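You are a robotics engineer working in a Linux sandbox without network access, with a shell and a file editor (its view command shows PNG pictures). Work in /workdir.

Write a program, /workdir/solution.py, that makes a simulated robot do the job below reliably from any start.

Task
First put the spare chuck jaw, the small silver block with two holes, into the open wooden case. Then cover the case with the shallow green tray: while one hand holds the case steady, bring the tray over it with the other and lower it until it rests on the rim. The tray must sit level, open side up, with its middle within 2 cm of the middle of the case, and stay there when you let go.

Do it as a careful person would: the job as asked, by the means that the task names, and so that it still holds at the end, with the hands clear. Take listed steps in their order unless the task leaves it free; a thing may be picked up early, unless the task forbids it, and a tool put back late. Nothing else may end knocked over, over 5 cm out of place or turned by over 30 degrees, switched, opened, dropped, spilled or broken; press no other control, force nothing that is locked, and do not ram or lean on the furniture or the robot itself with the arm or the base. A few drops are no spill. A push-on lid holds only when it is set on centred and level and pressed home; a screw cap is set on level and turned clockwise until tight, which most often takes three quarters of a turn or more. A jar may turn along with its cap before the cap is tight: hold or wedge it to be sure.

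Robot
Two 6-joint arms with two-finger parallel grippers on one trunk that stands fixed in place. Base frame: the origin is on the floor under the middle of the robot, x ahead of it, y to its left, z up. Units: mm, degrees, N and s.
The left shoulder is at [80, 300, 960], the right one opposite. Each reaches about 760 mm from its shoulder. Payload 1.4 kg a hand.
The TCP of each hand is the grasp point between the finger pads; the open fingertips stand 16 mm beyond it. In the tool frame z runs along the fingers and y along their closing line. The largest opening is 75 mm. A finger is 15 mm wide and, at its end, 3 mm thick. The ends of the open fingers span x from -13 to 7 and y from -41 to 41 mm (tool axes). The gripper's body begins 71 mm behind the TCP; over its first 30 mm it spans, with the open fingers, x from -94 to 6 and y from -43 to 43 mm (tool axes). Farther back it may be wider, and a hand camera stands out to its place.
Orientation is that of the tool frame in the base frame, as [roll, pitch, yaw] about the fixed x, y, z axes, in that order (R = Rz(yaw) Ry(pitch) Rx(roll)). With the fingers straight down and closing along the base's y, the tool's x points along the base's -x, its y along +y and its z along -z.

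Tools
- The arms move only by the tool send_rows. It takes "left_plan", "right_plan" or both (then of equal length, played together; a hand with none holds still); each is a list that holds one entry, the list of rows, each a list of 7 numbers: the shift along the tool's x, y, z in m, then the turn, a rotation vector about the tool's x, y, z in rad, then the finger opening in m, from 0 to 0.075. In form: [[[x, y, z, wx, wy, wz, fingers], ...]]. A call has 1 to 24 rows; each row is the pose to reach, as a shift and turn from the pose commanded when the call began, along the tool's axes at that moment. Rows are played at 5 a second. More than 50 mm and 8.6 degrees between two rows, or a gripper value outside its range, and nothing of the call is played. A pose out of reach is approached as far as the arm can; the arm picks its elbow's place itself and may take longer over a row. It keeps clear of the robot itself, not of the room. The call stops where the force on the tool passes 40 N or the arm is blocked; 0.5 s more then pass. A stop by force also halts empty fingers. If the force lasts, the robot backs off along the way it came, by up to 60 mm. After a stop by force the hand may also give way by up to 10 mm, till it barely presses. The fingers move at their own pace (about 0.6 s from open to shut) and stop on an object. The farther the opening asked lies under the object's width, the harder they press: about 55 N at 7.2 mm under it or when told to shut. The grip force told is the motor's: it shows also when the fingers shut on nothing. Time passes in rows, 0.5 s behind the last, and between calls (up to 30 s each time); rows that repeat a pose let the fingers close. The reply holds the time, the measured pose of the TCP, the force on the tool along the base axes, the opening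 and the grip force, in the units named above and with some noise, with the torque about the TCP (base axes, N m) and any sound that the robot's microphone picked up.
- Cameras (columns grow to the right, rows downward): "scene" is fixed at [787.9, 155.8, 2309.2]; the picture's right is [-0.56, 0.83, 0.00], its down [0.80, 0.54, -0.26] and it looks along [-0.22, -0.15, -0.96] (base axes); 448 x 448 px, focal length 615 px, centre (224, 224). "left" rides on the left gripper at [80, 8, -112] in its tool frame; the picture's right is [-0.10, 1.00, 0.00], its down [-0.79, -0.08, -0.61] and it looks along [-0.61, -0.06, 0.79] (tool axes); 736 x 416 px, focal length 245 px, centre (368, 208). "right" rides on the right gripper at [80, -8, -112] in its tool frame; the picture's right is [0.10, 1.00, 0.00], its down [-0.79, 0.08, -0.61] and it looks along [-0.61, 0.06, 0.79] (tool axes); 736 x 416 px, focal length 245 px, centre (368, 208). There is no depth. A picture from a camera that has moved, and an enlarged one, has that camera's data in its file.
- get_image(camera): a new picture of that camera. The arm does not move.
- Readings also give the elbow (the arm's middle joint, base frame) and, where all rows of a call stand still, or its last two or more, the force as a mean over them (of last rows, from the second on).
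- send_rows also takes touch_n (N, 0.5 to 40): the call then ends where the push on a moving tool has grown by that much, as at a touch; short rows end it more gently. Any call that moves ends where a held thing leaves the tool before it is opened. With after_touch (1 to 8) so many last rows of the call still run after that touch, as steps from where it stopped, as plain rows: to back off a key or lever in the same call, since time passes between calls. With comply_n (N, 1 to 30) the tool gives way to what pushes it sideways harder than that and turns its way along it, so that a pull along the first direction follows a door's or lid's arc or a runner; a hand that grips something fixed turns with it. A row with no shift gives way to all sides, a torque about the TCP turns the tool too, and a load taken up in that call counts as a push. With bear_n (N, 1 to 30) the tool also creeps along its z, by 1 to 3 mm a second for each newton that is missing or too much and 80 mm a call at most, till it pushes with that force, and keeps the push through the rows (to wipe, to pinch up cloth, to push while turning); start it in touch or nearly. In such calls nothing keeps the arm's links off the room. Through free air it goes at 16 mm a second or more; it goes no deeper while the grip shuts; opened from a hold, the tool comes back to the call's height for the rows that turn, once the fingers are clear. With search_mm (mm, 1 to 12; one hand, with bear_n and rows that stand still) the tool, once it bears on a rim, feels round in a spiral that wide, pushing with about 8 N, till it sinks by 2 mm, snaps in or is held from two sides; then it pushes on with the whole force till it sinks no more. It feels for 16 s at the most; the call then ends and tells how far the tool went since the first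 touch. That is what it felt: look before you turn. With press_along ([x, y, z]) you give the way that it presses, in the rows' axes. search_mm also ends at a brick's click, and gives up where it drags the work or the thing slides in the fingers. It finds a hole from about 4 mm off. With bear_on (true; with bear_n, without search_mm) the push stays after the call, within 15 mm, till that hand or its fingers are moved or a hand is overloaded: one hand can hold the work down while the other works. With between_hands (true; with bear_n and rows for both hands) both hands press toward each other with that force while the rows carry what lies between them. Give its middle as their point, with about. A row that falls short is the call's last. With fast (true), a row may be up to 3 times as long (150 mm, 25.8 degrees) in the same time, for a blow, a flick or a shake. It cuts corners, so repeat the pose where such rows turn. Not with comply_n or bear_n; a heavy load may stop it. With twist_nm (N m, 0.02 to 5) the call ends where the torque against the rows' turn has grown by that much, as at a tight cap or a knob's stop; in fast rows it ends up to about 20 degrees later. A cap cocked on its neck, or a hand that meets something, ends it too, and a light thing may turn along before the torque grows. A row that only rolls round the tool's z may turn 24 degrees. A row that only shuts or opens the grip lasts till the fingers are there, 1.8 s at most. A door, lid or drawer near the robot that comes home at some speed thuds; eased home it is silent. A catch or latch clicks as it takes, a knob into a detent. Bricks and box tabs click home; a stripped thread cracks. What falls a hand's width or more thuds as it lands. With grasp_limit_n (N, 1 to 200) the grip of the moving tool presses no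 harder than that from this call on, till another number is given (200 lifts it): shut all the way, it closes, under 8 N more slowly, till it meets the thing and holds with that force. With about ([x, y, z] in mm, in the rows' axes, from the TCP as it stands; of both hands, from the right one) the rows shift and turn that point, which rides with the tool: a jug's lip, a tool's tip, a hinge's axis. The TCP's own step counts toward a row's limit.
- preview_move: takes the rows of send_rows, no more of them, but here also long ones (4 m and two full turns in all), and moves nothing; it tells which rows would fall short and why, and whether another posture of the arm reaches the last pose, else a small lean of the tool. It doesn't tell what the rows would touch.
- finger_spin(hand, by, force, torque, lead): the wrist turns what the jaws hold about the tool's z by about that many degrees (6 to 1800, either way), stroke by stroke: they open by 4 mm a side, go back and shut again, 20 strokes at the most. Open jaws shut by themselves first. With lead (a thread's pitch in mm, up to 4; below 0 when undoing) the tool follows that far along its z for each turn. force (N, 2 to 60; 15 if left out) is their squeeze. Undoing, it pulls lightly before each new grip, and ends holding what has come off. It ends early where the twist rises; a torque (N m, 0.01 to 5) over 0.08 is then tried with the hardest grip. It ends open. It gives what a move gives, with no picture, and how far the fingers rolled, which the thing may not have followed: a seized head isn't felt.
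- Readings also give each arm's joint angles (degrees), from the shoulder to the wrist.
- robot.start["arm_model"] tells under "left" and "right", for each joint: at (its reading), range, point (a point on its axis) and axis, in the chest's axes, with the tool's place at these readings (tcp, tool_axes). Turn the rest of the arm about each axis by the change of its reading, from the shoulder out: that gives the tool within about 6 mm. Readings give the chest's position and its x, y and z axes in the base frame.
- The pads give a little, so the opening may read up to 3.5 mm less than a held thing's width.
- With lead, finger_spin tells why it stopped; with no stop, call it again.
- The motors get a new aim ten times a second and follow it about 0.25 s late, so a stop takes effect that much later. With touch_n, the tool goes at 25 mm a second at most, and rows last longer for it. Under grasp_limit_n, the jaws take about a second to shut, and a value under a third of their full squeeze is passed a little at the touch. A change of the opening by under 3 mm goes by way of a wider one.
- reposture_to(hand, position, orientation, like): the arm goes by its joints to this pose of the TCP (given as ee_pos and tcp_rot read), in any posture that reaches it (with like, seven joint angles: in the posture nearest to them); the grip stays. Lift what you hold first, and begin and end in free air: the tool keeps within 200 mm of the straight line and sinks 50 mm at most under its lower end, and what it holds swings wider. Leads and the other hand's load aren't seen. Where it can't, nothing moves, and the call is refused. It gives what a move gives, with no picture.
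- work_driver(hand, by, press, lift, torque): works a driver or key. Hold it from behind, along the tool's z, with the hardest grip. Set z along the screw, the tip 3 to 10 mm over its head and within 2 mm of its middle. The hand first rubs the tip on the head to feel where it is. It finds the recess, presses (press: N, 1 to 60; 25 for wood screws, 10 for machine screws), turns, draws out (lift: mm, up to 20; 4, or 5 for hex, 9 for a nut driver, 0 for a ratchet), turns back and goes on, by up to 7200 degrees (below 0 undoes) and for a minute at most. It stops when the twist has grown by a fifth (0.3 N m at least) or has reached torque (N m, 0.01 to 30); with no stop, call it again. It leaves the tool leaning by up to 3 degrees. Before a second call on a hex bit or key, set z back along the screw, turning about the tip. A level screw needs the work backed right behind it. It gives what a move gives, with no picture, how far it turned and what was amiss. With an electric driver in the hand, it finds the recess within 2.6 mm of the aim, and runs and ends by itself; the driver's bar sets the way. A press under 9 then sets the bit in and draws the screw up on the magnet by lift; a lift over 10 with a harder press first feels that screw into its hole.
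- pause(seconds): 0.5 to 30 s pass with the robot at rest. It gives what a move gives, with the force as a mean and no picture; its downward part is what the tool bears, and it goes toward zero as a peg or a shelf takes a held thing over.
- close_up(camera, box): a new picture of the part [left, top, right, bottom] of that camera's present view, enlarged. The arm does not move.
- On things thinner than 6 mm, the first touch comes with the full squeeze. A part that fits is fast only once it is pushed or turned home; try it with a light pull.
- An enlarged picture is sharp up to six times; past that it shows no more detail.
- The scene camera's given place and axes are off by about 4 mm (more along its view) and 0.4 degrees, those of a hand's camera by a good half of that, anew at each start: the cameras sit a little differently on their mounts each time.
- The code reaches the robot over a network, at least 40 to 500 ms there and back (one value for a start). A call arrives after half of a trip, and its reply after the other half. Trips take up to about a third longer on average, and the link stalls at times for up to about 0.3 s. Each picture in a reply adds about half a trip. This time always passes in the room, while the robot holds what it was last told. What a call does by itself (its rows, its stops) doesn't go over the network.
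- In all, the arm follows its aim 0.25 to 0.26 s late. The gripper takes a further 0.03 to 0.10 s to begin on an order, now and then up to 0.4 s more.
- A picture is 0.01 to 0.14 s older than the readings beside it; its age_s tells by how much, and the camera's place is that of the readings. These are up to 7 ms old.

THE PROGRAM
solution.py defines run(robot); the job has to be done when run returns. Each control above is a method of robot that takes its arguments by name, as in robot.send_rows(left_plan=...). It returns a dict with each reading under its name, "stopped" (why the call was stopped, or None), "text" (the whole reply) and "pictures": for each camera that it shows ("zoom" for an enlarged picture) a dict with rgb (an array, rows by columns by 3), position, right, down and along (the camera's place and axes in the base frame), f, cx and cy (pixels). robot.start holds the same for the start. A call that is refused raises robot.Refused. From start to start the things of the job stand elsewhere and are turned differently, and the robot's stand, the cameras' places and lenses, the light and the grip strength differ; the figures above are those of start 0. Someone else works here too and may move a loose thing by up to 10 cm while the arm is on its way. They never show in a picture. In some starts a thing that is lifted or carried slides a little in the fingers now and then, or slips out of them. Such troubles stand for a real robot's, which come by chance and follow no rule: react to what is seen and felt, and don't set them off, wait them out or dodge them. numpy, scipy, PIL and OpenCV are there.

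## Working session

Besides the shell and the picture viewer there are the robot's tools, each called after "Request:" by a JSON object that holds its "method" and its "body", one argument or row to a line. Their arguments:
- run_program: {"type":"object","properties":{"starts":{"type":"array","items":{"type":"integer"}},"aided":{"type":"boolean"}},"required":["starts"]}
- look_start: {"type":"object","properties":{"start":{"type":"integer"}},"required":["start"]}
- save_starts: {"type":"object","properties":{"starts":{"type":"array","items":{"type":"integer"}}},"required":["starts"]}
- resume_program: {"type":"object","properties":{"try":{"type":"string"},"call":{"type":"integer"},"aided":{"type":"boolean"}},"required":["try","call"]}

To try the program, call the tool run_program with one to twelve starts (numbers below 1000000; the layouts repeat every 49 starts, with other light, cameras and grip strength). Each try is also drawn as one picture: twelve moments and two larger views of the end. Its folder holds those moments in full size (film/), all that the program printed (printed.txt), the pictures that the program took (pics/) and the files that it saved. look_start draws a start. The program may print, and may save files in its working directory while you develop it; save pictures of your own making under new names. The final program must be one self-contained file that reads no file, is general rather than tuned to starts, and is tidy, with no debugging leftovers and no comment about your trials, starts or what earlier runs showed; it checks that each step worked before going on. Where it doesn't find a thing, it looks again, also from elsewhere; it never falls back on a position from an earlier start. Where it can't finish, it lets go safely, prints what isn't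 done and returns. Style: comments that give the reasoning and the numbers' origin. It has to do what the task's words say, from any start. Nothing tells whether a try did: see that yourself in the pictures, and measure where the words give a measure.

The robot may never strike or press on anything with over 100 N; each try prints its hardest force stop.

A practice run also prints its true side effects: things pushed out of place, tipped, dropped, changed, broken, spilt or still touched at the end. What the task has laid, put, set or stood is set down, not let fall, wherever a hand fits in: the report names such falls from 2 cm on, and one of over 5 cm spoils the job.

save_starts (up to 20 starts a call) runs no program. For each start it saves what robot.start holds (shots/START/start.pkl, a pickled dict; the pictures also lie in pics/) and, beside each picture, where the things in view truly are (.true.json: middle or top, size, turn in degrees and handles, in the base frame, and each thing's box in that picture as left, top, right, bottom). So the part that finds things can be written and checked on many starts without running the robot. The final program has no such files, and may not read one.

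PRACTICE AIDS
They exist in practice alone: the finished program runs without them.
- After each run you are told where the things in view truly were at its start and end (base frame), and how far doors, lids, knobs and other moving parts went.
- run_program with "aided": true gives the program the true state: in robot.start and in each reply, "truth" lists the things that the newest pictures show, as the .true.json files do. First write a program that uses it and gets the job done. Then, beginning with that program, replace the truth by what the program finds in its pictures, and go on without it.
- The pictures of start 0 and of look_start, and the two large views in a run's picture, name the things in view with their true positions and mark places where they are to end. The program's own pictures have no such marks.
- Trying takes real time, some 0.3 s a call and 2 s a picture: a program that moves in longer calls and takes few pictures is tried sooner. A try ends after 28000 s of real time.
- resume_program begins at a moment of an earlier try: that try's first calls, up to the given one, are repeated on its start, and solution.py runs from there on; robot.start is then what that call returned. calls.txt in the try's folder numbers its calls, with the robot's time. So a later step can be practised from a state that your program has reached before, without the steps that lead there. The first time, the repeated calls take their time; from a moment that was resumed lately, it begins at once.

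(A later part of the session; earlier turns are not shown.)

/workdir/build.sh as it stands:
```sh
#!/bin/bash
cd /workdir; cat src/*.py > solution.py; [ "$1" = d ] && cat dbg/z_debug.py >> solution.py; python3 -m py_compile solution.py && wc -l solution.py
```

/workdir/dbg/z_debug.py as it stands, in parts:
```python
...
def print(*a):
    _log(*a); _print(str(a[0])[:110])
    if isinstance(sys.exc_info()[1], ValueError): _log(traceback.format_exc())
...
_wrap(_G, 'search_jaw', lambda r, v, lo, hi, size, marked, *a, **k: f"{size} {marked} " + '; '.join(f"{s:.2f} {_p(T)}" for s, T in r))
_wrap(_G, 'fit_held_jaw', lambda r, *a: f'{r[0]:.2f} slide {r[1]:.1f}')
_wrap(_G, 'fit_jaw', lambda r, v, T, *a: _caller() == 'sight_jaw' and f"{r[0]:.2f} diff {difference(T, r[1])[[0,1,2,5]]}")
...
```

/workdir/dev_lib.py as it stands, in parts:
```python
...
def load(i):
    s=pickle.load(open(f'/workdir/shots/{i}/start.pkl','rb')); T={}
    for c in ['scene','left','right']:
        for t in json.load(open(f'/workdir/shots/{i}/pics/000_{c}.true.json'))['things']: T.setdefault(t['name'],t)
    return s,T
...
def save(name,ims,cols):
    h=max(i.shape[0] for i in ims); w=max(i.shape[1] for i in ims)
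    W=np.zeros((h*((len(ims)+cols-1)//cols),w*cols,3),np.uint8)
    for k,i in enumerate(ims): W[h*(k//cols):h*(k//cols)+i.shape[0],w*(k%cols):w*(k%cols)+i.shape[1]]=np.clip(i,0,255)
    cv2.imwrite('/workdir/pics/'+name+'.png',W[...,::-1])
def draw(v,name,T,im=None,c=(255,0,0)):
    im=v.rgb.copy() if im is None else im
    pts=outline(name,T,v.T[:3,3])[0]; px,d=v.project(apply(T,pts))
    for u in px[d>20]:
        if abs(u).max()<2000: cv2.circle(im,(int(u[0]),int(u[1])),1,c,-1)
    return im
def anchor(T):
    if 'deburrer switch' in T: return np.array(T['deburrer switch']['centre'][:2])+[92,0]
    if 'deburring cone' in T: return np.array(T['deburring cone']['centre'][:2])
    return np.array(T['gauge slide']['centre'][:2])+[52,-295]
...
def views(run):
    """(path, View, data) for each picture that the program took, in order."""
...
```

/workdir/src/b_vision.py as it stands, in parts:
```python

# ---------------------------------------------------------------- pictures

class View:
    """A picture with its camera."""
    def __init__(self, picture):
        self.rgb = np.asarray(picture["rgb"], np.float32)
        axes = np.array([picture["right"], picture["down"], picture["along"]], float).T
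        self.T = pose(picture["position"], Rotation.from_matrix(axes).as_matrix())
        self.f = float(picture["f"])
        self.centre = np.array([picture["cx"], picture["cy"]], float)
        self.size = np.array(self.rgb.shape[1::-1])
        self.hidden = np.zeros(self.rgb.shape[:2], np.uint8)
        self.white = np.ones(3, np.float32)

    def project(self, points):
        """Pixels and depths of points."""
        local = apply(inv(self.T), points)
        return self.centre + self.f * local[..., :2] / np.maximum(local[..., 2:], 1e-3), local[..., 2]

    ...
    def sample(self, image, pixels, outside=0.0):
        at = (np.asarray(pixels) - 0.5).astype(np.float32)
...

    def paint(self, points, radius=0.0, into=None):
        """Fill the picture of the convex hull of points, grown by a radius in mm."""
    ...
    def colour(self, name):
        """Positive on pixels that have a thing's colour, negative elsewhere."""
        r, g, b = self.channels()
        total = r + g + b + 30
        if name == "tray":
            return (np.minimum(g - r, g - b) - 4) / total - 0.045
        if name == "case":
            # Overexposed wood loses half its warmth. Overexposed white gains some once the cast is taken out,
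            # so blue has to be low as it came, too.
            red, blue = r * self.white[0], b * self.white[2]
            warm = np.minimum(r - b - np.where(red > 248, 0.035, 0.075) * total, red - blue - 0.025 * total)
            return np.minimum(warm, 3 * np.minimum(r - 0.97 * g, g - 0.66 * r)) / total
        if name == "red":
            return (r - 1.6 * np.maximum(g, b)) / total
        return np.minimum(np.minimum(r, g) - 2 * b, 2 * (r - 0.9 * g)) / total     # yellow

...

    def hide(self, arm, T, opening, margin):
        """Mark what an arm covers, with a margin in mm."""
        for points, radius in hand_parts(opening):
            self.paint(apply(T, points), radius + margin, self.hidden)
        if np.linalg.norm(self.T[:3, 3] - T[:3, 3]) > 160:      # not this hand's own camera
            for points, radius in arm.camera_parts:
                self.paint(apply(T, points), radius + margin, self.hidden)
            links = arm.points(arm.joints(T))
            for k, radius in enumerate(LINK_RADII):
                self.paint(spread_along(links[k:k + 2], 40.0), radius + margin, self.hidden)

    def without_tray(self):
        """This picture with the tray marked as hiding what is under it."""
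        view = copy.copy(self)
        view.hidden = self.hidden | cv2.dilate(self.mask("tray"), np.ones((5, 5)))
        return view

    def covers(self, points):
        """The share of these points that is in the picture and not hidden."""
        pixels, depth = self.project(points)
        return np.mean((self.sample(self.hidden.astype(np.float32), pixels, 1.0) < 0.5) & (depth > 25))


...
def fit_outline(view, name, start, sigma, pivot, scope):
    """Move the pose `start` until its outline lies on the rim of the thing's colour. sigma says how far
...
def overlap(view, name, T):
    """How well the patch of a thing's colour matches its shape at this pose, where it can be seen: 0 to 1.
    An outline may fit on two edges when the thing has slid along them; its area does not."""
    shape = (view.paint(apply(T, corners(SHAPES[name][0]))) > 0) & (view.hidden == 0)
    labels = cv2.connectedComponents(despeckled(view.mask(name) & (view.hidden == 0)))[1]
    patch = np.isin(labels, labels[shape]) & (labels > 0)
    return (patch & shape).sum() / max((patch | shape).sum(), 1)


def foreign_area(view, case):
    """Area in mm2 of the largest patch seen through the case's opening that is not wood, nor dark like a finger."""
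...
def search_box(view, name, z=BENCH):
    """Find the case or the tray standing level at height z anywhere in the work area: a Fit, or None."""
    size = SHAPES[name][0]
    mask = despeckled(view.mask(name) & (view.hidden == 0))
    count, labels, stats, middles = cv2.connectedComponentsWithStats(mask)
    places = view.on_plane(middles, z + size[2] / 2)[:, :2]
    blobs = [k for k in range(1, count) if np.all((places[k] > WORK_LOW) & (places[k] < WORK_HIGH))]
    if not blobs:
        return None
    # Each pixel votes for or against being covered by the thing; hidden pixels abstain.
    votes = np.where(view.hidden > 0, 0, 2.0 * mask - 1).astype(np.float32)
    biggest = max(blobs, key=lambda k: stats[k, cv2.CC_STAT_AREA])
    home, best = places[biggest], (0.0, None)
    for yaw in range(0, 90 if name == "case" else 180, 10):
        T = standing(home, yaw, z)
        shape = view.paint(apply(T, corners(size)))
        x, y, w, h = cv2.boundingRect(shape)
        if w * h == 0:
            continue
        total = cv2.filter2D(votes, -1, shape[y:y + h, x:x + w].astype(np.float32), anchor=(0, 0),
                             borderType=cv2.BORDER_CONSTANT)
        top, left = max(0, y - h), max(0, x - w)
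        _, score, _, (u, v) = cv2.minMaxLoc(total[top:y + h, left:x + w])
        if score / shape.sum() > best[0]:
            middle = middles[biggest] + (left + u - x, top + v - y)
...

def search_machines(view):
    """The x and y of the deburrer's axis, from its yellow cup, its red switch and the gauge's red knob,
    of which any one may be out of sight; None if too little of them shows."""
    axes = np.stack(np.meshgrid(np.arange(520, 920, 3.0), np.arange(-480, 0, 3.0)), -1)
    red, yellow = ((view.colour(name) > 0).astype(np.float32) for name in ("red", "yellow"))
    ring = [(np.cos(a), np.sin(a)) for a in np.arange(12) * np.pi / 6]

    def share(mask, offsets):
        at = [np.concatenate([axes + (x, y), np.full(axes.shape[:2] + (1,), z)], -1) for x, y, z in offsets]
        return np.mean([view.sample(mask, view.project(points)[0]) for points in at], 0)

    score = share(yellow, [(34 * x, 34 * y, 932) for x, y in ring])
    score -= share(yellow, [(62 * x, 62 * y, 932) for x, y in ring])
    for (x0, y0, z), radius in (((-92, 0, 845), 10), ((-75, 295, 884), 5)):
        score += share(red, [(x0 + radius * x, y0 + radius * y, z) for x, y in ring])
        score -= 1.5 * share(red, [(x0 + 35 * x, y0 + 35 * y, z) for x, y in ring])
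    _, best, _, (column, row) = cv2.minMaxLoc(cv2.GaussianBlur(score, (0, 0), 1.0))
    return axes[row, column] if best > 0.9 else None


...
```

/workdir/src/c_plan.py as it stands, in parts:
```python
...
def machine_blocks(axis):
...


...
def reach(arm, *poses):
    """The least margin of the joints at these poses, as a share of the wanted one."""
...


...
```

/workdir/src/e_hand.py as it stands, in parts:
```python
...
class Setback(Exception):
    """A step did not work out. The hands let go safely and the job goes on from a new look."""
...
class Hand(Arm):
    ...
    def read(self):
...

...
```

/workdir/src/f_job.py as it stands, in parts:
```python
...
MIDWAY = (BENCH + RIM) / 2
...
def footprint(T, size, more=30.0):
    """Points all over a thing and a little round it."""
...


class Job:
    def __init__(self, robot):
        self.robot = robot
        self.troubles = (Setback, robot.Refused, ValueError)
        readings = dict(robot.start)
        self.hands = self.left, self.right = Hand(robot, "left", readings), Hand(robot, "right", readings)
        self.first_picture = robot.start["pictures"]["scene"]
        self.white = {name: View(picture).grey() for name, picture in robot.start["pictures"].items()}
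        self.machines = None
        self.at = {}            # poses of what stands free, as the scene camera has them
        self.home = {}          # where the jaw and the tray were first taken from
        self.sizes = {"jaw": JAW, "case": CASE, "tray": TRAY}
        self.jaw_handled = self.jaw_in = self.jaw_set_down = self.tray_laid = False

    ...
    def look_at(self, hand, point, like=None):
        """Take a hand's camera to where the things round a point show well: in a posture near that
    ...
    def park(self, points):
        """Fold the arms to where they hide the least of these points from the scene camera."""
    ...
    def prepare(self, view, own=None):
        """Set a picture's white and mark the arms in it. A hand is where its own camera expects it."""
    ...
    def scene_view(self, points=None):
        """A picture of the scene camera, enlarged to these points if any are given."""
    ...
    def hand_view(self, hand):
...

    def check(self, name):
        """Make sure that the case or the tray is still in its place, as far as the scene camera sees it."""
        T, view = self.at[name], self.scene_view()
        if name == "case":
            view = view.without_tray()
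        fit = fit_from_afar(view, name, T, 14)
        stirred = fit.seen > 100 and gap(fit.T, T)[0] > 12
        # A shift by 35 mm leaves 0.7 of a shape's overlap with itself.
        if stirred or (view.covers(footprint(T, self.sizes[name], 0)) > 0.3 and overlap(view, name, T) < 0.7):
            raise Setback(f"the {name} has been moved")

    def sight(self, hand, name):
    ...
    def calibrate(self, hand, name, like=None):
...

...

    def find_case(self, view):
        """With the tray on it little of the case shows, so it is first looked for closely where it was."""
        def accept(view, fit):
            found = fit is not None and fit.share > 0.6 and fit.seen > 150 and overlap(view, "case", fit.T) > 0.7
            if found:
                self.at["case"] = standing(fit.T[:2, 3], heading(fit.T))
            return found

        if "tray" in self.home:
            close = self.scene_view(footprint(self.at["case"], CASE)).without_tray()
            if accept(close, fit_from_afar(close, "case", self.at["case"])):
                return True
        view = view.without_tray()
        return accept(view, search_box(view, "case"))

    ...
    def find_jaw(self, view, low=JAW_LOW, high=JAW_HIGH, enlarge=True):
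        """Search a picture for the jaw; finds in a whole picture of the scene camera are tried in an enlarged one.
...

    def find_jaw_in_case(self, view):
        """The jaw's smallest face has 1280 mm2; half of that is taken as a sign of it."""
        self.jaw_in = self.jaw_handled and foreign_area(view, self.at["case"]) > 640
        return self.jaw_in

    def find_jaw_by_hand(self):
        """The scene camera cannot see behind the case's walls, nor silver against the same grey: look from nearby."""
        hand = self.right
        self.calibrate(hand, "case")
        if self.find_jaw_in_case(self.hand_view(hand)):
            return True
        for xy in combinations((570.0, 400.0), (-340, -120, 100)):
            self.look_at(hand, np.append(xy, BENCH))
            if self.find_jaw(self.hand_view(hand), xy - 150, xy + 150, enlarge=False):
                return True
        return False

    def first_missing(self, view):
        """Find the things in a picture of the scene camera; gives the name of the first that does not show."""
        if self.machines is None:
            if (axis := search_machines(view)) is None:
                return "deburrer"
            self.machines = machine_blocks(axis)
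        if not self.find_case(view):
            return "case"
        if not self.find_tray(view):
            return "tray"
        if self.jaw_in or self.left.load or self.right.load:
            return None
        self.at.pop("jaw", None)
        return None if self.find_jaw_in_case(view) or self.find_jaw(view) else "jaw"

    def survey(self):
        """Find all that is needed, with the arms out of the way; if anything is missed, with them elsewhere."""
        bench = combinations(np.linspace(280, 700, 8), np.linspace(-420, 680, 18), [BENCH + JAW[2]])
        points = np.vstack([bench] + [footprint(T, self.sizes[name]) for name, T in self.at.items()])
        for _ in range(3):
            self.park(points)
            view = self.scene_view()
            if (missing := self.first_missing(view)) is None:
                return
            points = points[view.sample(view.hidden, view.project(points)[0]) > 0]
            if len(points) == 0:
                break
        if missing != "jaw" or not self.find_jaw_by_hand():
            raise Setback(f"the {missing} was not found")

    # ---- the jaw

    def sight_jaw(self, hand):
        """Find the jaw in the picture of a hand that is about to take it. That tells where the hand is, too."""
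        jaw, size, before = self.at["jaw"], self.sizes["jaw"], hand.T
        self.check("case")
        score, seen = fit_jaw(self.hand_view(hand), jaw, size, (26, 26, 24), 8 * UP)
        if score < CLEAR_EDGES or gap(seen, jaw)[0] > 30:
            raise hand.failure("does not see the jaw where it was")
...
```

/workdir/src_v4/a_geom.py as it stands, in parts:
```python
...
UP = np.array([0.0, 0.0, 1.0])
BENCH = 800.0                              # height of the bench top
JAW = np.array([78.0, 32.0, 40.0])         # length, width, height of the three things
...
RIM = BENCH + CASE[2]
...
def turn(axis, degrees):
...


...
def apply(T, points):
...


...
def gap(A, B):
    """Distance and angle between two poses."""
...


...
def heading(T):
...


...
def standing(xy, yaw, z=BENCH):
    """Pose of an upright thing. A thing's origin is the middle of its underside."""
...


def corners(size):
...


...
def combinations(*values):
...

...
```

```bash
cd /workdir && cat > edit.py <<'E'
def sub(p,a,b,n=1):
    s=open(p).read(); assert s.count(a)>=1,(p,a); assert n==0 or s.count(a)==n,(p,a,s.count(a)); open(p,'w').write(s.replace(a,b))
def cut(p,a,b,new=''):
    s=open(p).read(); i=s.index(a); j=s.index(b,i); open(p,'w').write(s[:i]+new+s[j:])
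A,V,P,C,H,J='src/a_geom.py','src/b_vision.py','src/c_plan.py','src/d_calib.py','src/e_hand.py','src/f_job.py'
E
python3 - <<'E'
from edit import *
cut(V,'        if name == "red":','    def hide(','''        if name == "red":       # or pink, where it shines
            return (r - g - abs(g - b)) / total - 0.035
        if name == "yellow":
            return (np.minimum(r, g) - b - 2 * abs(r - g)) / total - 0.05
        return 0.5 * np.percentile(total, 75) - total      # black

    def mask(self, name):
        """1 on the pixels of a thing's colour, and on those between them that are too bright to show any."""
        mask = (self.colour(name) > 0).astype(np.uint8)
        amid = cv2.morphologyEx(mask, cv2.MORPH_CLOSE, np.ones((15, 15)))
        for contour in cv2.findContours(amid, cv2.RETR_EXTERNAL, cv2.CHAIN_APPROX_SIMPLE)[0]:
            cv2.fillConvexPoly(amid, cv2.convexHull(contour), 1)
        return mask | amid & ((self.rgb.min(-1) > 225) | (self.rgb.max(-1) > 250))

''')
sub(V,'''    # Each pixel votes for or against being covered by the thing; hidden pixels abstain.
    votes = np.where(view.hidden > 0, 0, 2.0 * mask - 1).astype(np.float32)
''','''    # Each pixel votes for or against being covered by the thing. Hidden pixels abstain,
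    # and so does a border round the picture, into which the thing may reach.
    votes = np.pad(np.where(view.hidden > 0, 0, 2.0 * mask - 1), 150).astype(np.float32)
    bordered = copy.copy(view)
    bordered.centre, bordered.hidden = view.centre + 150, np.pad(view.hidden, 150)
''')
sub(V,'shape = view.paint(apply(T, corners(size)))\n        x, y','shape = bordered.paint(apply(T, corners(size)))\n        x, y')
cut(V,'def search_machines','HOLES = ','''# Spots of colour on the machines: x and y from the deburrer's axis, z, a radius within and one round the spot.
LANDMARKS = (("yellow", 0, 0, 932, 34, 62),        # the deburrer's cup
             ("red", -92, 0, 845, 9, 35),          # its switch
             ("red", -75, 295, 884, 5, 35),        # the length gauge's knob
             ("black", -78, 590, 840, 11, 75))     # its display


def search_machines(view):
    """The x and y of the deburrer's axis, or None. Each landmark scores up to 1, and it takes two to be sure."""
    axes = np.stack(np.meshgrid(np.arange(520, 920, 3.0), np.arange(-480, 0, 3.0), [0]), -1)[:, :, 0]
    ring = [turn(UP, angle)[0] for angle in range(0, 360, 30)]
    score = 0.0
    for name, x, y, z, *radii in LANDMARKS:
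        mask = ((view.colour(name) > 0) & (view.hidden == 0)).astype(np.float32)
        within, around = (np.mean([view.sample(mask, view.project(axes + (x, y, z) + radius * way)[0]) for way in ring], 0)
                          for radius in radii)
        score += np.maximum(within - 1.5 * around, 0)
    _, best, _, (column, row) = cv2.minMaxLoc(cv2.GaussianBlur(score, (0, 0), 1.0))
    return axes[row, column, :2] if best > 1.2 else None


''')
E
cat > dev_v1.py <<'E'
# machine search over all saved starts
from dev_lib import *
import os,inspect
class R:
    Refused=KeyError
    def __init__(s,st): s.start=st
src=open('src/b_vision.py').read(); a=src.index('def search_machines'); b=src.index('\n\n\n',a)
exec(src[a:b].replace('return axes[row, column, :2] if','return (best, axes[row, column, :2], (score*(np.linalg.norm(axes[...,:2]-A,axis=-1)>45)).max(),[round(float(p[row,column]),2) for p in parts]) if True else 0 if').replace('score = 0.0','score = 0.0; parts=[]').replace('score += np','parts.append(within - 1.5 * around); score += np'))
res=[]
for i in sorted(int(d) for d in os.listdir('shots')):
    try: s,T=load(i)
    except Exception: continue
    v=Job(R(s)).prepare(View(s['pictures']['scene']))
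    A=anchor(T)
    sc,ax,other,parts=search_machines(v)
    res.append((sc,i,ax-A,round(float(other),2),parts))
res.sort(key=lambda r:r[0])
for r in res[:14]: print(f'{r[0]:.2f}',*r[1:])
print(len(res),'max err',max(np.abs(r[2]).max() for r in res), 'mean',np.mean([r[2] for r in res],0),'false',sorted(r[3] for r in res)[-8:], np.percentile([r[4] for r in res],[10,25,50],axis=0)*100)
E
time python3 dev_v1.py
```

```text
1.00 1015 [166. -97.] 1.0 [0.0, -0.5, -0.5, 1.0]
1.95 1068 [3. 2.] 1.0 [0.0, 0.0, 1.0, 1.0]
2.10 1081 [-9.  1.] 1.39 [0.83, 0.88, 0.5, -0.02]
2.15 37 [-1.  6.] 1.08 [0.43, 1.0, 0.62, 0.29]
2.23 2 [ 2. 10.] 1.52 [0.64, 1.0, 0.62, -0.09]
2.25 39 [-3.  8.] 1.06 [0.18, 0.42, 0.88, 0.92]
2.26 1046 [-6. 10.] 1.3 [0.71, 0.98, 0.62, 0.0]
2.28 22 [-11.  -2.] 1.3 [0.84, 1.0, 0.5, 0.0]
2.28 48 [-4.  6.] 1.22 [0.0, 0.87, 0.67, 0.88]
2.28 1000 [ -9. -11.] 1.13 [0.79, 1.0, 0.58, 0.0]
2.30 1013 [7. 3.] 1.44 [0.53, 1.0, 0.58, 0.45]
2.30 1021 [-4.  7.] 1.04 [0.59, 0.95, 0.75, 0.15]
2.36 1026 [7. 2.] 1.41 [0.43, 1.0, 0.88, 0.33]
2.39 1004 [ 0. 10.] 1.12 [0.88, 1.0, 0.62, 0.0]
146 max err 166.0 mean [-0.8  2.9] false [1.46, 1.46, 1.49, 1.52, 1.56, 1.71, 1.83, 1.87] [[ 52.5  96.   62.    0. ]
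 [ 81.  100.   71.   15. ]
 [ 87.  100.   88.   32.5]]
real	0m19.220s
user	0m18.920s
sys	0m0.216s
```

```bash
cd /workdir && python3 - <<'E'
from edit import *
sub(V,'''        if name == "red":       # or pink''','''        r, g, b = np.minimum([r, g, b], 255 / self.white.max())     # so that overexposed white stays white
        if name == "red":       # or pink''')
sub(V,'best > 1.2','best > 1.6')
sub('dev_v1.py',"print(len(res)","for r in sorted(res,key=lambda r:r[0]-r[3])[:6]: print('margin',f'{r[0]:.2f}',*r[1:])\nprint(len(res)")
E
python3 dev_v1.py | (head -4; tail -9); python3 dev_v2.py 1002 1015 1069 1086 48 37 9 27 1013 1025
```

```text
1.54 1015 [-5. 17.] 1.0 [0.78, 0.85, 0.0, -0.12]
1.96 1068 [3. 2.] 1.0 [0.0, 0.0, 1.0, 1.0]
2.19 39 [6. 8.] 1.06 [0.42, 0.0, 1.0, 0.88]
2.42 20 [-6. -2.] 1.18 [0.87, 1.0, 0.62, 0.0]
1002 case err 8 share 0.97 seen 904 ov 0.95 cov 1.00 | tray err 8 share 0.99 seen 416 ov 0.90 cov 0.53 white 0.03
1015 case err 8 share 0.45 seen 416 ov 0.83 cov 1.00 | tray err 8 share 1.00 seen 636 ov 0.92 cov 0.71 white 0.43
1069 case err 5 share 0.98 seen 908 ov 0.96 cov 1.00 | tray NONE white 0.02
1086 case err 3 share 1.00 seen 928 ov 0.95 cov 1.00 | tray NONE white 0.02
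48 case err 2 share 1.00 seen 928 ov 0.97 cov 1.00 | tray err 0 share 1.00 seen 720 ov 0.94 cov 0.78 white 0.08
37 case err 8 share 1.00 seen 752 ov 0.93 cov 1.00 | tray err 7 share 1.00 seen 708 ov 0.92 cov 0.64 white 0.04
9 case err 11 share 1.00 seen 484 ov 0.95 cov 0.43 | tray err 11 share 1.00 seen 760 ov 0.93 cov 0.92 white 0.05
27 case err 5 share 1.00 seen 928 ov 0.97 cov 1.00 | tray err 4 share 1.00 seen 444 ov 0.94 cov 0.50 white 0.05
1013 case err 4 share 1.00 seen 780 ov 0.96 cov 0.92 | tray err 3 share 1.00 seen 500 ov 0.94 cov 0.56 white 0.07
1025 case err 6 share 1.00 seen 804 ov 0.94 cov 0.97 | tray err 6 share 1.00 seen 684 ov 0.94 cov 0.83 white 0.06
```

```bash
cd /workdir && python3 dev_v1.py | tail -9; ./build.sh d
```

```text
margin 1.54 1015 [-5. 17.] 1.0 [0.78, 0.85, 0.0, -0.12]
margin 1.96 1068 [3. 2.] 1.0 [0.0, 0.0, 1.0, 1.0]
margin 2.19 39 [6. 8.] 1.06 [0.42, 0.0, 1.0, 0.88]
margin 2.42 20 [-6. -2.] 1.18 [0.87, 1.0, 0.62, 0.0]
margin 3.00 1029 [-1. -5.] 1.64 [0.99, 1.0, 1.0, 0.05]
margin 2.43 48 [-4.  0.] 1.07 [0.0, 0.75, 0.99, 0.88]
146 max err 22.0 mean [-1.3  2.6] false [1.34, 1.36, 1.37, 1.39, 1.41, 1.49, 1.64, 1.83] [[ 78.   96.   95.    0. ]
 [ 93.  100.  100.   13.2]
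 [ 99.  100.  100.   28.5]]
1890 solution.py
```

Request:
{"method": "run_program", "body": {
  "starts": [1015,48],
  "aided": true
}}

```text
start 1015: the program ran to its end; ended at 13 s after 22 calls; force stops 0; side effects: none; picture: runs/028_start1015/film.png
truly, at the start (base frame, mm): soft chuck jaw middle [520.0, -221.0, 820.0], turned 154.0 degrees; small wooden case middle [446.0, 77.0, 849.0], turned 90.0 degrees; finished parts tray middle [497.0, 383.0, 822.0], turned -90.0 degrees; deburrer switch middle [598.0, -140.0, 842.0], turned to -40.0 degrees (shut -40.0, open 40.0); gauge slide middle [638.0, 155.0, 845.0], slid to 0.0 (shut 0.0, open 56.0); deburring cone middle [690.0, -140.0, 918.0], turned to 0.0 degrees (shut 0.0, open 360.0); parts scale tare button middle [614.0, 605.0, 819.0], slid to -0.0 (shut 0.0, open 2.0); chip brush middle [795.0, 430.0, 808.0], turned -92.0 degrees; sponge middle [780.0, 130.0, 816.0]
truly, at the end (base frame, mm): soft chuck jaw middle [520.0, -221.0, 820.0], turned 154.0 degrees; small wooden case middle [446.0, 77.0, 849.0], turned 90.0 degrees; finished parts tray middle [497.0, 383.0, 822.0], turned -90.0 degrees; lamp key middle [301.0, -659.0, 1073.0], slid to -0.0 (shut 0.0, open 3.0); chip conveyor key middle [278.0, -659.0, 1073.0], slid to -0.0 (shut 0.0, open 3.0); coolant key middle [323.0, -659.0, 1073.0], slid to -0.0 (shut 0.0, open 3.0); home key middle [255.0, -659.0, 1073.0], slid to -0.0 (shut 0.0, open 3.0); door key middle [346.0, -659.0, 1073.0], slid to -0.0 (shut 0.0, open 3.0); chuck key middle [369.0, -659.0, 1073.0], slid to -0.0 (shut 0.0, open 3.0); drives on key middle [408.0, -661.0, 1065.0], slid to -0.0 (shut 0.0, open 3.0); way oil key middle [424.0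, -680.0, 1176.0], slid to -0.0 (shut 0.0, open 3.0); handwheel middle [423.0, -695.0, 1240.0], turned to 0.0 degrees (shut 0.0, open 360.0); deburrer switch middle [598.0, -140.0, 842.0], turned to -40.0 degrees (shut -40.0, open 40.0)
truly, parts that move: deburrer switch turns from -40 (shut) to 40 (open) degrees: -40 at the start, -40 to -40 on the way, -40 at the end; gauge slide slides from 0 (shut) to 56 (open) mm: 0 at the start, 0 to 0 on the way, 0 at the end; deburring cone turns from 0 (shut) to 360 (open) degrees: 0 at the start, 0 to 0 on the way, 0 at the end; parts scale tare button slides from 0 (shut) to 2 (open) mm: -0 at the start, -0 to -0 on the way, -0 at the end; lamp key slides from 0 (shut) to 3 (open) mm: -0 at the start, -0 to -0 on the way, -0 at the end; chip conveyor key slides from 0 (shut) to 3 (open) mm: -0 at the start, -0 to -0 on the way, -0 at the end; coolant key slides from 0 (shut) to 3 (open) mm: -0 at the start, -0 to -0 on the way, -0 at the end; home key slides from 0 (shut) to 3 (open) mm: -0 at the start, -0 to -0 on the way, -0 at the end
Setback: the deburrer was not found.
Setback: the deburrer was not found.
Setback: the deburrer was not found.
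Setback: the deburrer was not found.
Setback: the deburrer was not found.
Setback: the deburrer was not found.
Setback: the deburrer was not found.
Setback: the deburrer was not found.
Setback: the deburrer was not found.
Setback: the deburrer was not found.
Setback: the deburrer was not found.
Setback: the deburrer was not found.
Setback: the deburrer was not found.
Setback: the deburrer was not found.
Setback: the deburrer was not found.
Setback: the deburrer was not found.
Setback: the deburrer was not found.
Setback: the deburrer was not found.
Not done: the jaw is not in the case, and the case is not covered.

start 48: the program ran to its end; ended at 165 s after 123 calls; force stops 0; side effects: none; picture: runs/028_start48/film.png
truly, at the start (base frame, mm): soft chuck jaw middle [462.0, -203.0, 820.0], turned -47.0 degrees; small wooden case middle [450.0, -36.0, 849.0], turned 9.0 degrees; finished parts tray middle [523.0, 298.0, 822.0], turned -90.0 degrees; deburrer switch middle [648.0, -240.0, 842.0], turned to -40.0 degrees (shut -40.0, open 40.0); parts scale tare button middle [664.0, 505.0, 819.0], slid to -0.0 (shut 0.0, open 2.0); gauge slide middle [688.0, 55.0, 845.0], slid to 0.0 (shut 0.0, open 56.0); parts scale middle [750.0, 560.0, 809.0], turned -90.0 degrees
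truly, at the end (base frame, mm): soft chuck jaw middle [421.0, -35.0, 830.0], turned -5.0 degrees; small wooden case middle [450.0, -35.0, 849.0], turned 9.0 degrees; finished parts tray middle [448.0, -33.0, 920.0], turned 156.0 degrees; deburrer switch middle [648.0, -240.0, 842.0], turned to -40.0 degrees (shut -40.0, open 40.0)
truly, parts that move: deburrer switch turns from -40 (shut) to 40 (open) degrees: -40 at the start, -40 to -40 on the way, -40 at the end; parts scale tare button slides from 0 (shut) to 2 (open) mm: -0 at the start, -0 to -0 on the way, -0 at the end; gauge slide slides from 0 (shut) to 56 (open) mm: 0 at the start, 0 to 0 on the way, 0 at the end
Setback: the right hand does not see the jaw where it was.
Done: the jaw is in the case and the tray rests on the rim, 2 mm from the middle.
```

```bash
cd /workdir && cat > dev_x8.py <<'E'
from dev_lib import *
vs=views('runs/028_start1015'); ims=[]
print([round(float(v.rgb.mean())) for p,v,d in vs])
p,v,d=vs[0]
f=search_box(v.without_tray(),'case'); print(f.share,f.seen)
ims=[cv2.resize(v.rgb[100:420,100:420],None,fx=2.5,fy=2.5), cv2.resize(draw(v,'case',f.T,np.dstack([v.mask('case')*255.,v.mask('tray')*255.,(v.colour('black')>0)*255.]),(255,255,255))[100:420,100:420],None,fx=2.5,fy=2.5)]
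save('x1',ims,2)
E
python3 dev_x8.py
```

```text
[208, 208, 208, 208, 208, 208, 208, 208, 208, 208, 208, 208, 208, 208, 208, 208, 208, 208]
0.47413793103448276 440.0
```

View /workdir/pics/x1.png

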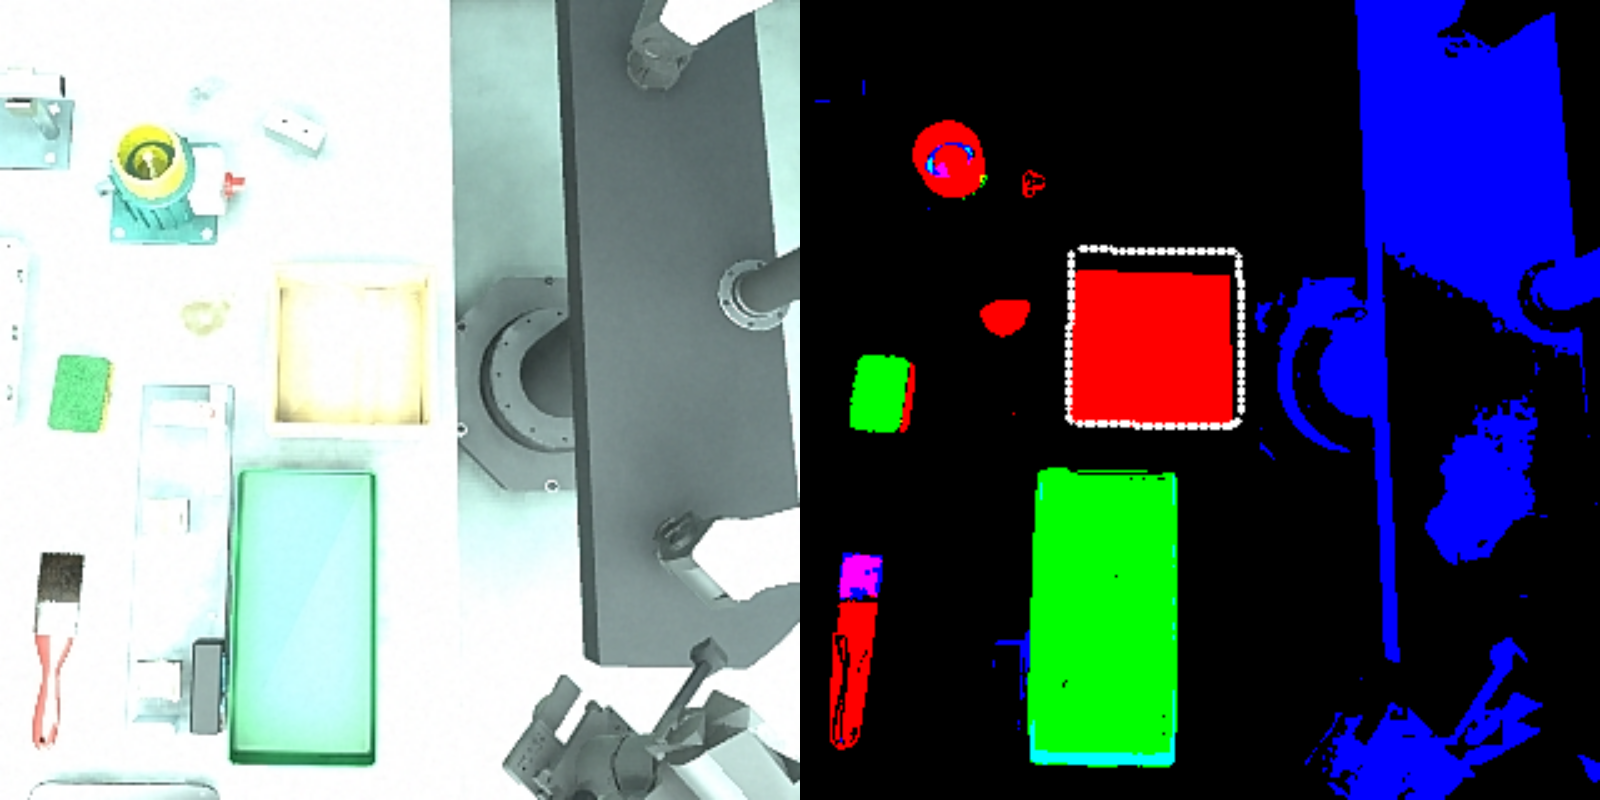

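```bash
cd /workdir; cat > dev_x8.py <<'E'
from dev_lib import *
vs=views('runs/028_start1015'); p,v,d=vs[0]
print('row',[tuple(int(x) for x in v.rgb[240,c]) for c in list(range(204,215))+list(range(268,279))])
print('col',[tuple(int(x) for x in v.rgb[r,240]) for r in list(range(200,213))+list(range(267,277))])
E
python3 dev_x8.py; sed -n '/def colour/,/def hide/p' src/b_vision.py
```

```text
row [(247, 254, 255), (245, 252, 253), (252, 255, 253), (253, 255, 249), (255, 255, 252), (255, 255, 246), (255, 255, 228), (246, 239, 186), (246, 241, 179), (255, 254, 193), (255, 254, 200), (251, 251, 194), (255, 255, 205), (255, 255, 223), (252, 253, 232), (255, 255, 249), (255, 255, 255), (251, 255, 255), (229, 248, 247), (235, 255, 255), (242, 255, 255), (246, 255, 255)]
col [(254, 255, 255), (247, 255, 255), (239, 255, 255), (235, 255, 253), (234, 251, 247), (246, 255, 249), (254, 255, 253), (255, 255, 255), (255, 255, 254), (255, 255, 255), (253, 253, 253), (255, 255, 254), (255, 255, 252), (255, 255, 189), (246, 242, 181), (255, 253, 209), (255, 255, 237), (255, 255, 251), (255, 255, 255), (255, 255, 255), (252, 255, 254), (237, 255, 246), (210, 240, 228)]
    def colour(self, name):
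        """Positive on pixels that have a thing's colour, negative elsewhere."""
        r, g, b = self.channels()
        total = r + g + b + 30
        if name == "tray":
            return (np.minimum(g - r, g - b) - 4) / total - 0.045
        if name == "case":
            # Overexposed wood loses half its warmth. Overexposed white gains some once the cast is taken out,
            # so blue has to be low as it came, too.
            red, blue = r * self.white[0], b * self.white[2]
            warm = np.minimum(r - b - np.where(red > 248, 0.035, 0.075) * total, red - blue - 0.025 * total)
            return np.minimum(warm, 3 * np.minimum(r - 0.97 * g, g - 0.66 * r)) / total
        r, g, b = np.minimum([r, g, b], 255 / self.white.max())     # so that overexposed white stays white
        if name == "red":       # or pink, where it shines
            return (r - g - abs(g - b)) / total - 0.035
        if name == "yellow":
            return (np.minimum(r, g) - b - 2 * abs(r - g)) / total - 0.05
        return 0.5 * np.percentile(total, 75) - total      # black

    def mask(self, name):
        """1 on the pixels of a thing's colour, and on those between them that are too bright to show any."""
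        mask = (self.colour(name) > 0).astype(np.uint8)
        amid = cv2.morphologyEx(mask, cv2.MORPH_CLOSE, np.ones((15, 15)))
        for contour in cv2.findContours(amid, cv2.RETR_EXTERNAL, cv2.CHAIN_APPROX_SIMPLE)[0]:
            cv2.fillConvexPoly(amid, cv2.convexHull(contour), 1)
        return mask | amid & ((self.rgb.min(-1) > 225) | (self.rgb.max(-1) > 250))

    def hide(self, arm, T, opening, margin):
```

```bash
cd /workdir && python3 - <<'E'
from edit import *
sub(V,'best > 1.6','best > 1.4')
sub(J,'''        self.home = {} ''','''        self.by_hand = set()    # names of what the scene camera has missed and a hand has found
        self.home = {} ''')
sub(J,'''        T, view = self.at[name], self.scene_view()
        if name == "case":
            view = view.without_tray()
''','''        if name in self.by_hand:
            return
        T, view = self.at[name], self.scene_view().of(name)
''')
cut(V,'    def without_tray','    def covers','''    def of(self, name):
        """This picture as one of the case or the tray. The tray may hide the case."""
        view = copy.copy(self)
        if name == "case":
            view.hidden = self.hidden | cv2.dilate(self.mask("tray"), np.ones((5, 5)))
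        return view

''')
sub(J,'.without_tray()','.of("case")',2)
sub(J,'''    def find_case(self, view):''','''    def find_machines(self, view):
        if self.machines is None and (axis := search_machines(view)) is not None:
            self.machines = machine_blocks(axis)
        return self.machines is not None

    def find_case(self, view):''')
cut(J,'    def find_jaw_in_case','    # ---- the jaw','''    def find_jaw_in_case(self, view):
        """The jaw's smallest face has 1280 mm2; half of that is taken as a sign of it."""
        self.jaw_in = self.jaw_in or (self.jaw_handled and foreign_area(view, self.at["case"]) > 640)
        return self.jaw_in

    def find_box_by_hand(self, hand, name):
        """Search a hand's picture for the case or the tray, then go and place it from above."""
        z = self.at[name][2, 3] if name in self.at else BENCH
        if (fit := search_box(self.hand_view(hand).of(name), name, z)) is None:
            return False
        self.look_at(hand, fit.T[:3, 3])
        view = self.hand_view(hand).of(name)
        fit = fit_outline(view, name, fit.T, [20] * 3 + [5] * 3, hand.T[:3, 3], 80)
        if fit.share < 0.6 or overlap(view, name, fit.T) < 0.7:
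            return False
        self.at[name] = standing(fit.T[:2, 3], heading(fit.T), RIM if fit.T[2, 3] > MIDWAY else BENCH)
        if name == "case":
            self.find_jaw_in_case(view)
        return True

    def find_by_hand(self, name):
        """The scene camera cannot see behind walls, nor tell a thing from a bench that is just as bright.
        So a hand learns its error from something that has been found, and searches its side of the bench."""
        hand = self.left if name in ("case", "tray") else self.right
        known = "tray" if name == "case" else "case"
        if known in self.at:
            with contextlib.suppress(Setback):
                self.calibrate(hand, known)
                if name == "jaw" and self.find_jaw_in_case(self.hand_view(hand)):
                    return True
        for xy in combinations((570.0, 400.0), hand.side * np.array([120, 340, -100])):
            self.look_at(hand, np.append(xy, BENCH))
            if name == "jaw":
                found = self.find_jaw(self.hand_view(hand), xy - 150, xy + 150, enlarge=False)
            elif name == "deburrer":
                found = self.find_machines(self.hand_view(hand))
            else:
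                found = self.find_box_by_hand(hand, name)
            if found:
                return True
        return False

    def first_missing(self, view):
        """Find the things in a picture of the scene camera; gives the name of the first that does not show."""
        finders = {"case": self.find_case, "tray": self.find_tray, "deburrer": self.find_machines}
        if missing := [name for name, find in finders.items() if name not in self.by_hand and not find(view)]:
            return missing[0]
        if self.jaw_in or "jaw" in self.by_hand or self.left.load or self.right.load:
            return None
        self.at.pop("jaw", None)
        in_case = "case" not in self.by_hand and self.find_jaw_in_case(view)
        return None if in_case or self.find_jaw(view) else "jaw"

    def look_from_afar(self):
        """Look with the arms out of the way; if a thing is missing, again with them off what they have hidden."""
        bench = combinations(np.linspace(280, 700, 8), np.linspace(-420, 680, 18), [BENCH + JAW[2]])
        points = np.vstack([bench] + [footprint(T, self.sizes[name]) for name, T in self.at.items()])
        for _ in range(3):
            self.park(points)
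            view = self.scene_view()
            missing = self.first_missing(view)
            points = points[view.sample(view.hidden, view.project(points)[0]) > 0]
            if missing is None or len(points) == 0:
                break
        return missing

    def survey(self):
        """Find all that is needed."""
        self.by_hand.clear()
        while missing := self.look_from_afar():
            if not self.find_by_hand(missing):
                raise Setback(f"the {missing} was not found")
            self.by_hand.add(missing)

''')
E
sed -i 's/v.without_tray() if n==.case. else v/v.of(n)/' dev_v2.py; grep -n "without_tray" src/*.py dbg/*.py; ./build.sh d; sed -n '/def park/,/def lift/p' src/f_job.py | head -8
```

```text
1924 solution.py
    def park(self, points):
        """Fold the arms to where they hide the least of these points from the scene camera."""
        for hand in self.hands:
            # A load is kept over the bench. Staying put is only a choice for a hand that is folded already.
            least_x = bench_edge(self.machines) + 40 - hand.base[0] if hand.load else -np.inf
            poses = [hand.T] * bool(gap(hand.T, pose(hand.base))[0] < 300)
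            for swing in hand.side * np.array([45, 20, 70, 0, 88, -20]):
                radius = np.clip(least_x / np.cos(np.radians(swing)), 250, 800)
```

Request:
{"method": "run_program", "body": {
  "starts": [1015],
  "aided": true
}}

```text
start 1015: the program ran to its end; ended at 355 s after 232 calls; force stops 0; side effects: none; picture: runs/029_start1015/film.png
truly, at the start (base frame, mm): soft chuck jaw middle [520.0, -221.0, 820.0], turned 154.0 degrees; small wooden case middle [446.0, 77.0, 849.0], turned 90.0 degrees; finished parts tray middle [497.0, 383.0, 822.0], turned -90.0 degrees; deburrer switch middle [598.0, -140.0, 842.0], turned to -40.0 degrees (shut -40.0, open 40.0); gauge slide middle [638.0, 155.0, 845.0], slid to 0.0 (shut 0.0, open 56.0); deburring cone middle [690.0, -140.0, 918.0], turned to 0.0 degrees (shut 0.0, open 360.0); parts scale tare button middle [614.0, 605.0, 819.0], slid to -0.0 (shut 0.0, open 2.0); chip brush middle [795.0, 430.0, 808.0], turned -92.0 degrees; sponge middle [780.0, 130.0, 816.0]
truly, at the end (base frame, mm): small wooden case middle [446.0, 78.0, 849.0], turned 90.0 degrees; finished parts tray middle [492.0, 382.0, 822.0], turned -90.0 degrees; lamp key middle [301.0, -659.0, 1073.0], slid to -0.0 (shut 0.0, open 3.0); coolant key middle [323.0, -659.0, 1073.0], slid to -0.0 (shut 0.0, open 3.0); chip conveyor key middle [278.0, -659.0, 1073.0], slid to -0.0 (shut 0.0, open 3.0); door key middle [346.0, -659.0, 1073.0], slid to -0.0 (shut 0.0, open 3.0); chuck key middle [369.0, -659.0, 1073.0], slid to -0.0 (shut 0.0, open 3.0); drives on key middle [408.0, -661.0, 1065.0], slid to -0.0 (shut 0.0, open 3.0); gauge slide middle [638.0, 155.0, 845.0], slid to 0.0 (shut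 0.0, open 56.0); way oil key middle [424.0, -680.0, 1176.0], slid to -0.0 (shut 0.0, open 3.0); deburrer switch middle [598.0, -140.0, 842.0], turned to -40.0 degrees (shut -40.0, open 40.0); deburring cone middle [690.0, -140.0, 918.0], turned to 0.0 degrees (shut 0.0, open 360.0); sponge middle [780.0, 130.0, 816.0]
truly, parts that move: deburrer switch turns from -40 (shut) to 40 (open) degrees: -40 at the start, -40 to -40 on the way, -40 at the end; gauge slide slides from 0 (shut) to 56 (open) mm: 0 at the start, 0 to 0 on the way, 0 at the end; deburring cone turns from 0 (shut) to 360 (open) degrees: 0 at the start, 0 to 0 on the way, 0 at the end; parts scale tare button slides from 0 (shut) to 2 (open) mm: -0 at the start, -0 to -0 on the way, -0 at the end; lamp key slides from 0 (shut) to 3 (open) mm: -0 at the start, -0 to -0 on the way, -0 at the end; coolant key slides from 0 (shut) to 3 (open) mm: -0 at the start, -0 to -0 on the way, -0 at the end; door key slides from 0 (shut) to 3 (open) mm: -0 at the start, -0 to -0 on the way, -0 at the end; chuck key slides from 0 (shut) to 3 (open) mm: -0 at the start, -0 to -0 on the way, -0 at the end
Setback: the right hand does not see the jaw where it was.
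Setback: the tray has slid in the fingers.
Setback: the case has been moved.
Setback: the case has been moved.
Setback: the case has been moved.
Setback: the case has been moved.
Setback: the case has been moved.
Setback: the case has been moved.
Setback: the case has been moved.
Setback: the case has been moved.
Setback: the case has been moved.
Setback: the case has been moved.
Setback: the case has been moved.
Setback: the case has been moved.
Setback: the case has been moved.
Setback: the case has been moved.
Setback: the case has been moved.
Not done: the jaw is in the case, but the tray was not seen to rest in the middle of the rim.
```

```bash
cd /workdir && grep -v '^    t' runs/029_start1015/log.txt | grep -v 'prepare v[0-9]* *\(left\|right\)\? *$' > /tmp/l.txt; n=$(grep -n "case has been moved" /tmp/l.txt | head -1 | cut -d: -f1); head -22 /tmp/l.txt | cut -c1-150; echo ...; sed -n "$((n-14)),$((n+12))p" /tmp/l.txt | cut -c1-150; grep -n "survey\|Setback" /tmp/l.txt | head -8 | cut -c1-150
```

```text
  cross left slack 22
  cross right slack 22
  fit_from_afar search_box case share 0.49 seen 452 diff [ -6.5 -14.3 -10. ]
  fit_from_afar search_box tray share 1.00 seen 924 diff [-2.1  3.6  0.2]
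  fit_from_afar find_tray tray share 1.00 seen 928 diff [-0.5  1.3  0. ]
  cross left slack 16
  fit_from_afar check tray share 0.86 seen 528 diff [ 0.2 -0.8 -0. ]
  overlap check tray 0.55
  cross left slack 16
  fit_from_afar search_box case share 0.20 seen 92 diff [-4.6 -1.9  9.9]
  cross left slack 21
  fit_outline case share 0.84 seen 604 diff [  2.7 -13.    6.8  -1.7  -3.1  18. ] tilt 3.5
  overlap find_box_by_hand case 0.94
  cross left slack 22
  fit_from_afar search_box tray share 1.00 seen 928 diff [-2.2  3.4  0.2]
  fit_from_afar find_tray tray share 1.00 seen 928 diff [-0.4  1.2  0. ]
  search_jaw [78. 32. 40.] True 0.42 [ 518. -208.  800.] 155; 0.14 [247.  56. 800.] 80; 0.12 [261. 150. 800.] 30 cpu 1.2
  search_jaw [78. 32. 40.] True 0.91 [ 517. -209.  800.] 155
  survey tray [491. 391. 800.] 90 | case [454.  70. 800.] 88 | jaw [ 517. -209.  800.] 155 in False cpu 4.5
  plan_jaw 0.77 right lean 28 skew [-0. -0.] x 22 op 58.0 spot None cpu 1.7
  cross right slack 59
  fit_outline case share 0.99 seen 700 diff [ -2.7  -6.9 -12.8  -2.7   2.1   3.3] tilt 3.5
...
  set_down -1.2
Setback: the tray has slid in the fingers.
  cross left slack 23
  cross right slack 22
  fit_from_afar find_case case share 0.88 seen 816 diff [-12.   14.7   2.8]
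  overlap accept case 0.97
  fit_from_afar search_box tray share 0.69 seen 644 diff [-3.   4.3 -0.1]
  fit_freely share 1.00 [486. 393. 785.] 90 tilt 0.7
  fit_from_afar find_tray tray share 1.00 seen 928 diff [ 0.3 -0.2 -0. ]
  survey case [442.  86. 800.] 90 | tray [486. 391. 800.] 90 in True cpu 1.3
  plan_cover 1.24 lean 20 at [ 0.  82.5] goal [442.  86. 898.] -35 hold True
  cross left slack 22
  fit_from_afar check case share 0.58 seen 352 diff [-7.2 -0.2 -0.6]
  overlap check case 0.67
Setback: the case has been moved.
  cross left slack 23
  fit_from_afar find_case case share 0.78 seen 720 diff [ 0.1  0.  -0. ]
  overlap accept case 0.94
  fit_from_afar search_box tray share 0.69 seen 644 diff [-5.8  4.5 -0.1]
  fit_freely share 1.00 [486. 393. 785.] 90 tilt 0.7
  fit_from_afar find_tray tray share 1.00 seen 928 diff [ 0.3 -0.2 -0. ]
  survey case [442.  86. 800.] 90 | tray [486. 391. 800.] 90 in True cpu 1.2
  plan_cover 1.24 lean 20 at [ 0.  82.5] goal [442.  86. 898.] -35 hold True
  cross left slack 22
  fit_from_afar check case share 0.61 seen 376 diff [-7.2 -2.5 -1.6]
  overlap check case 0.67
Setback: the case has been moved.
19:  survey tray [491. 391. 800.] 90 | case [454.  70. 800.] 88 | jaw [ 517. -209.  800.] 155 in False cpu 4.5
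28:Setback: the right hand does not see the jaw where it was.
60:  survey tray [491. 391. 800.] 90 | case [455.  71. 800.] 88 | jaw [ 578. -257.  800.] 155 in False cpu 9.4
94:  survey tray [491. 391. 800.] 90 | case [454.  72. 800.] 88 in True cpu 2.7
120:Setback: the tray has slid in the fingers.
128:  survey case [442.  86. 800.] 90 | tray [486. 391. 800.] 90 in True cpu 1.3
133:Setback: the case has been moved.
140:  survey case [442.  86. 800.] 90 | tray [486. 391. 800.] 90 in True cpu 1.2
```

```bash
cd /workdir && python3 - <<'E'
from edit import *
sub(V,'''        return mask | amid & ((self.rgb.min(-1) > 225) | (self.rgb.max(-1) > 250))
''','''        return mask | amid & self.glare
''')
sub(V,'''        self.white = np.ones(3, np.float32)
''','''        self.white = np.ones(3, np.float32)
        self.glare = (self.rgb.min(-1) > 225) | (self.rgb.max(-1) > 250)      # too bright to show a colour
''')
sub(V,'''and on those between them that are too bright to show any."""''','''and on the glare between them."""''')
sub(V,'''    return (patch & shape).sum() / max((patch | shape).sum(), 1)''','''    return (patch & shape).sum() / max((patch | shape & ~view.glare).sum(), 1)''')
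sub(J,'''            raise Setback(f"the {name} has been moved")
''','''            # If it has twice been found in this same place after all, the picture misleads; a hand will tell.
            self.alarms.append(T)
            if sum(gap(T, other)[0] < 8 for other in self.alarms) <= 2:
                raise Setback(f"the {name} has been moved")
''')
sub(J,'''        self.home = {} ''','''        self.alarms = []        # poses from which a thing seemed to have been moved
        self.home = {} ''')
E
cat > dbg/x_blind.py <<'E'
Job.find_tray = lambda self, view: False
_fm = Job.find_machines
Job.find_machines = lambda self, view: _fm(self, view) if view.T[2, 3] < 1400 else self.machines is not None
E
./build.sh d
```

```text
1929 solution.py
```

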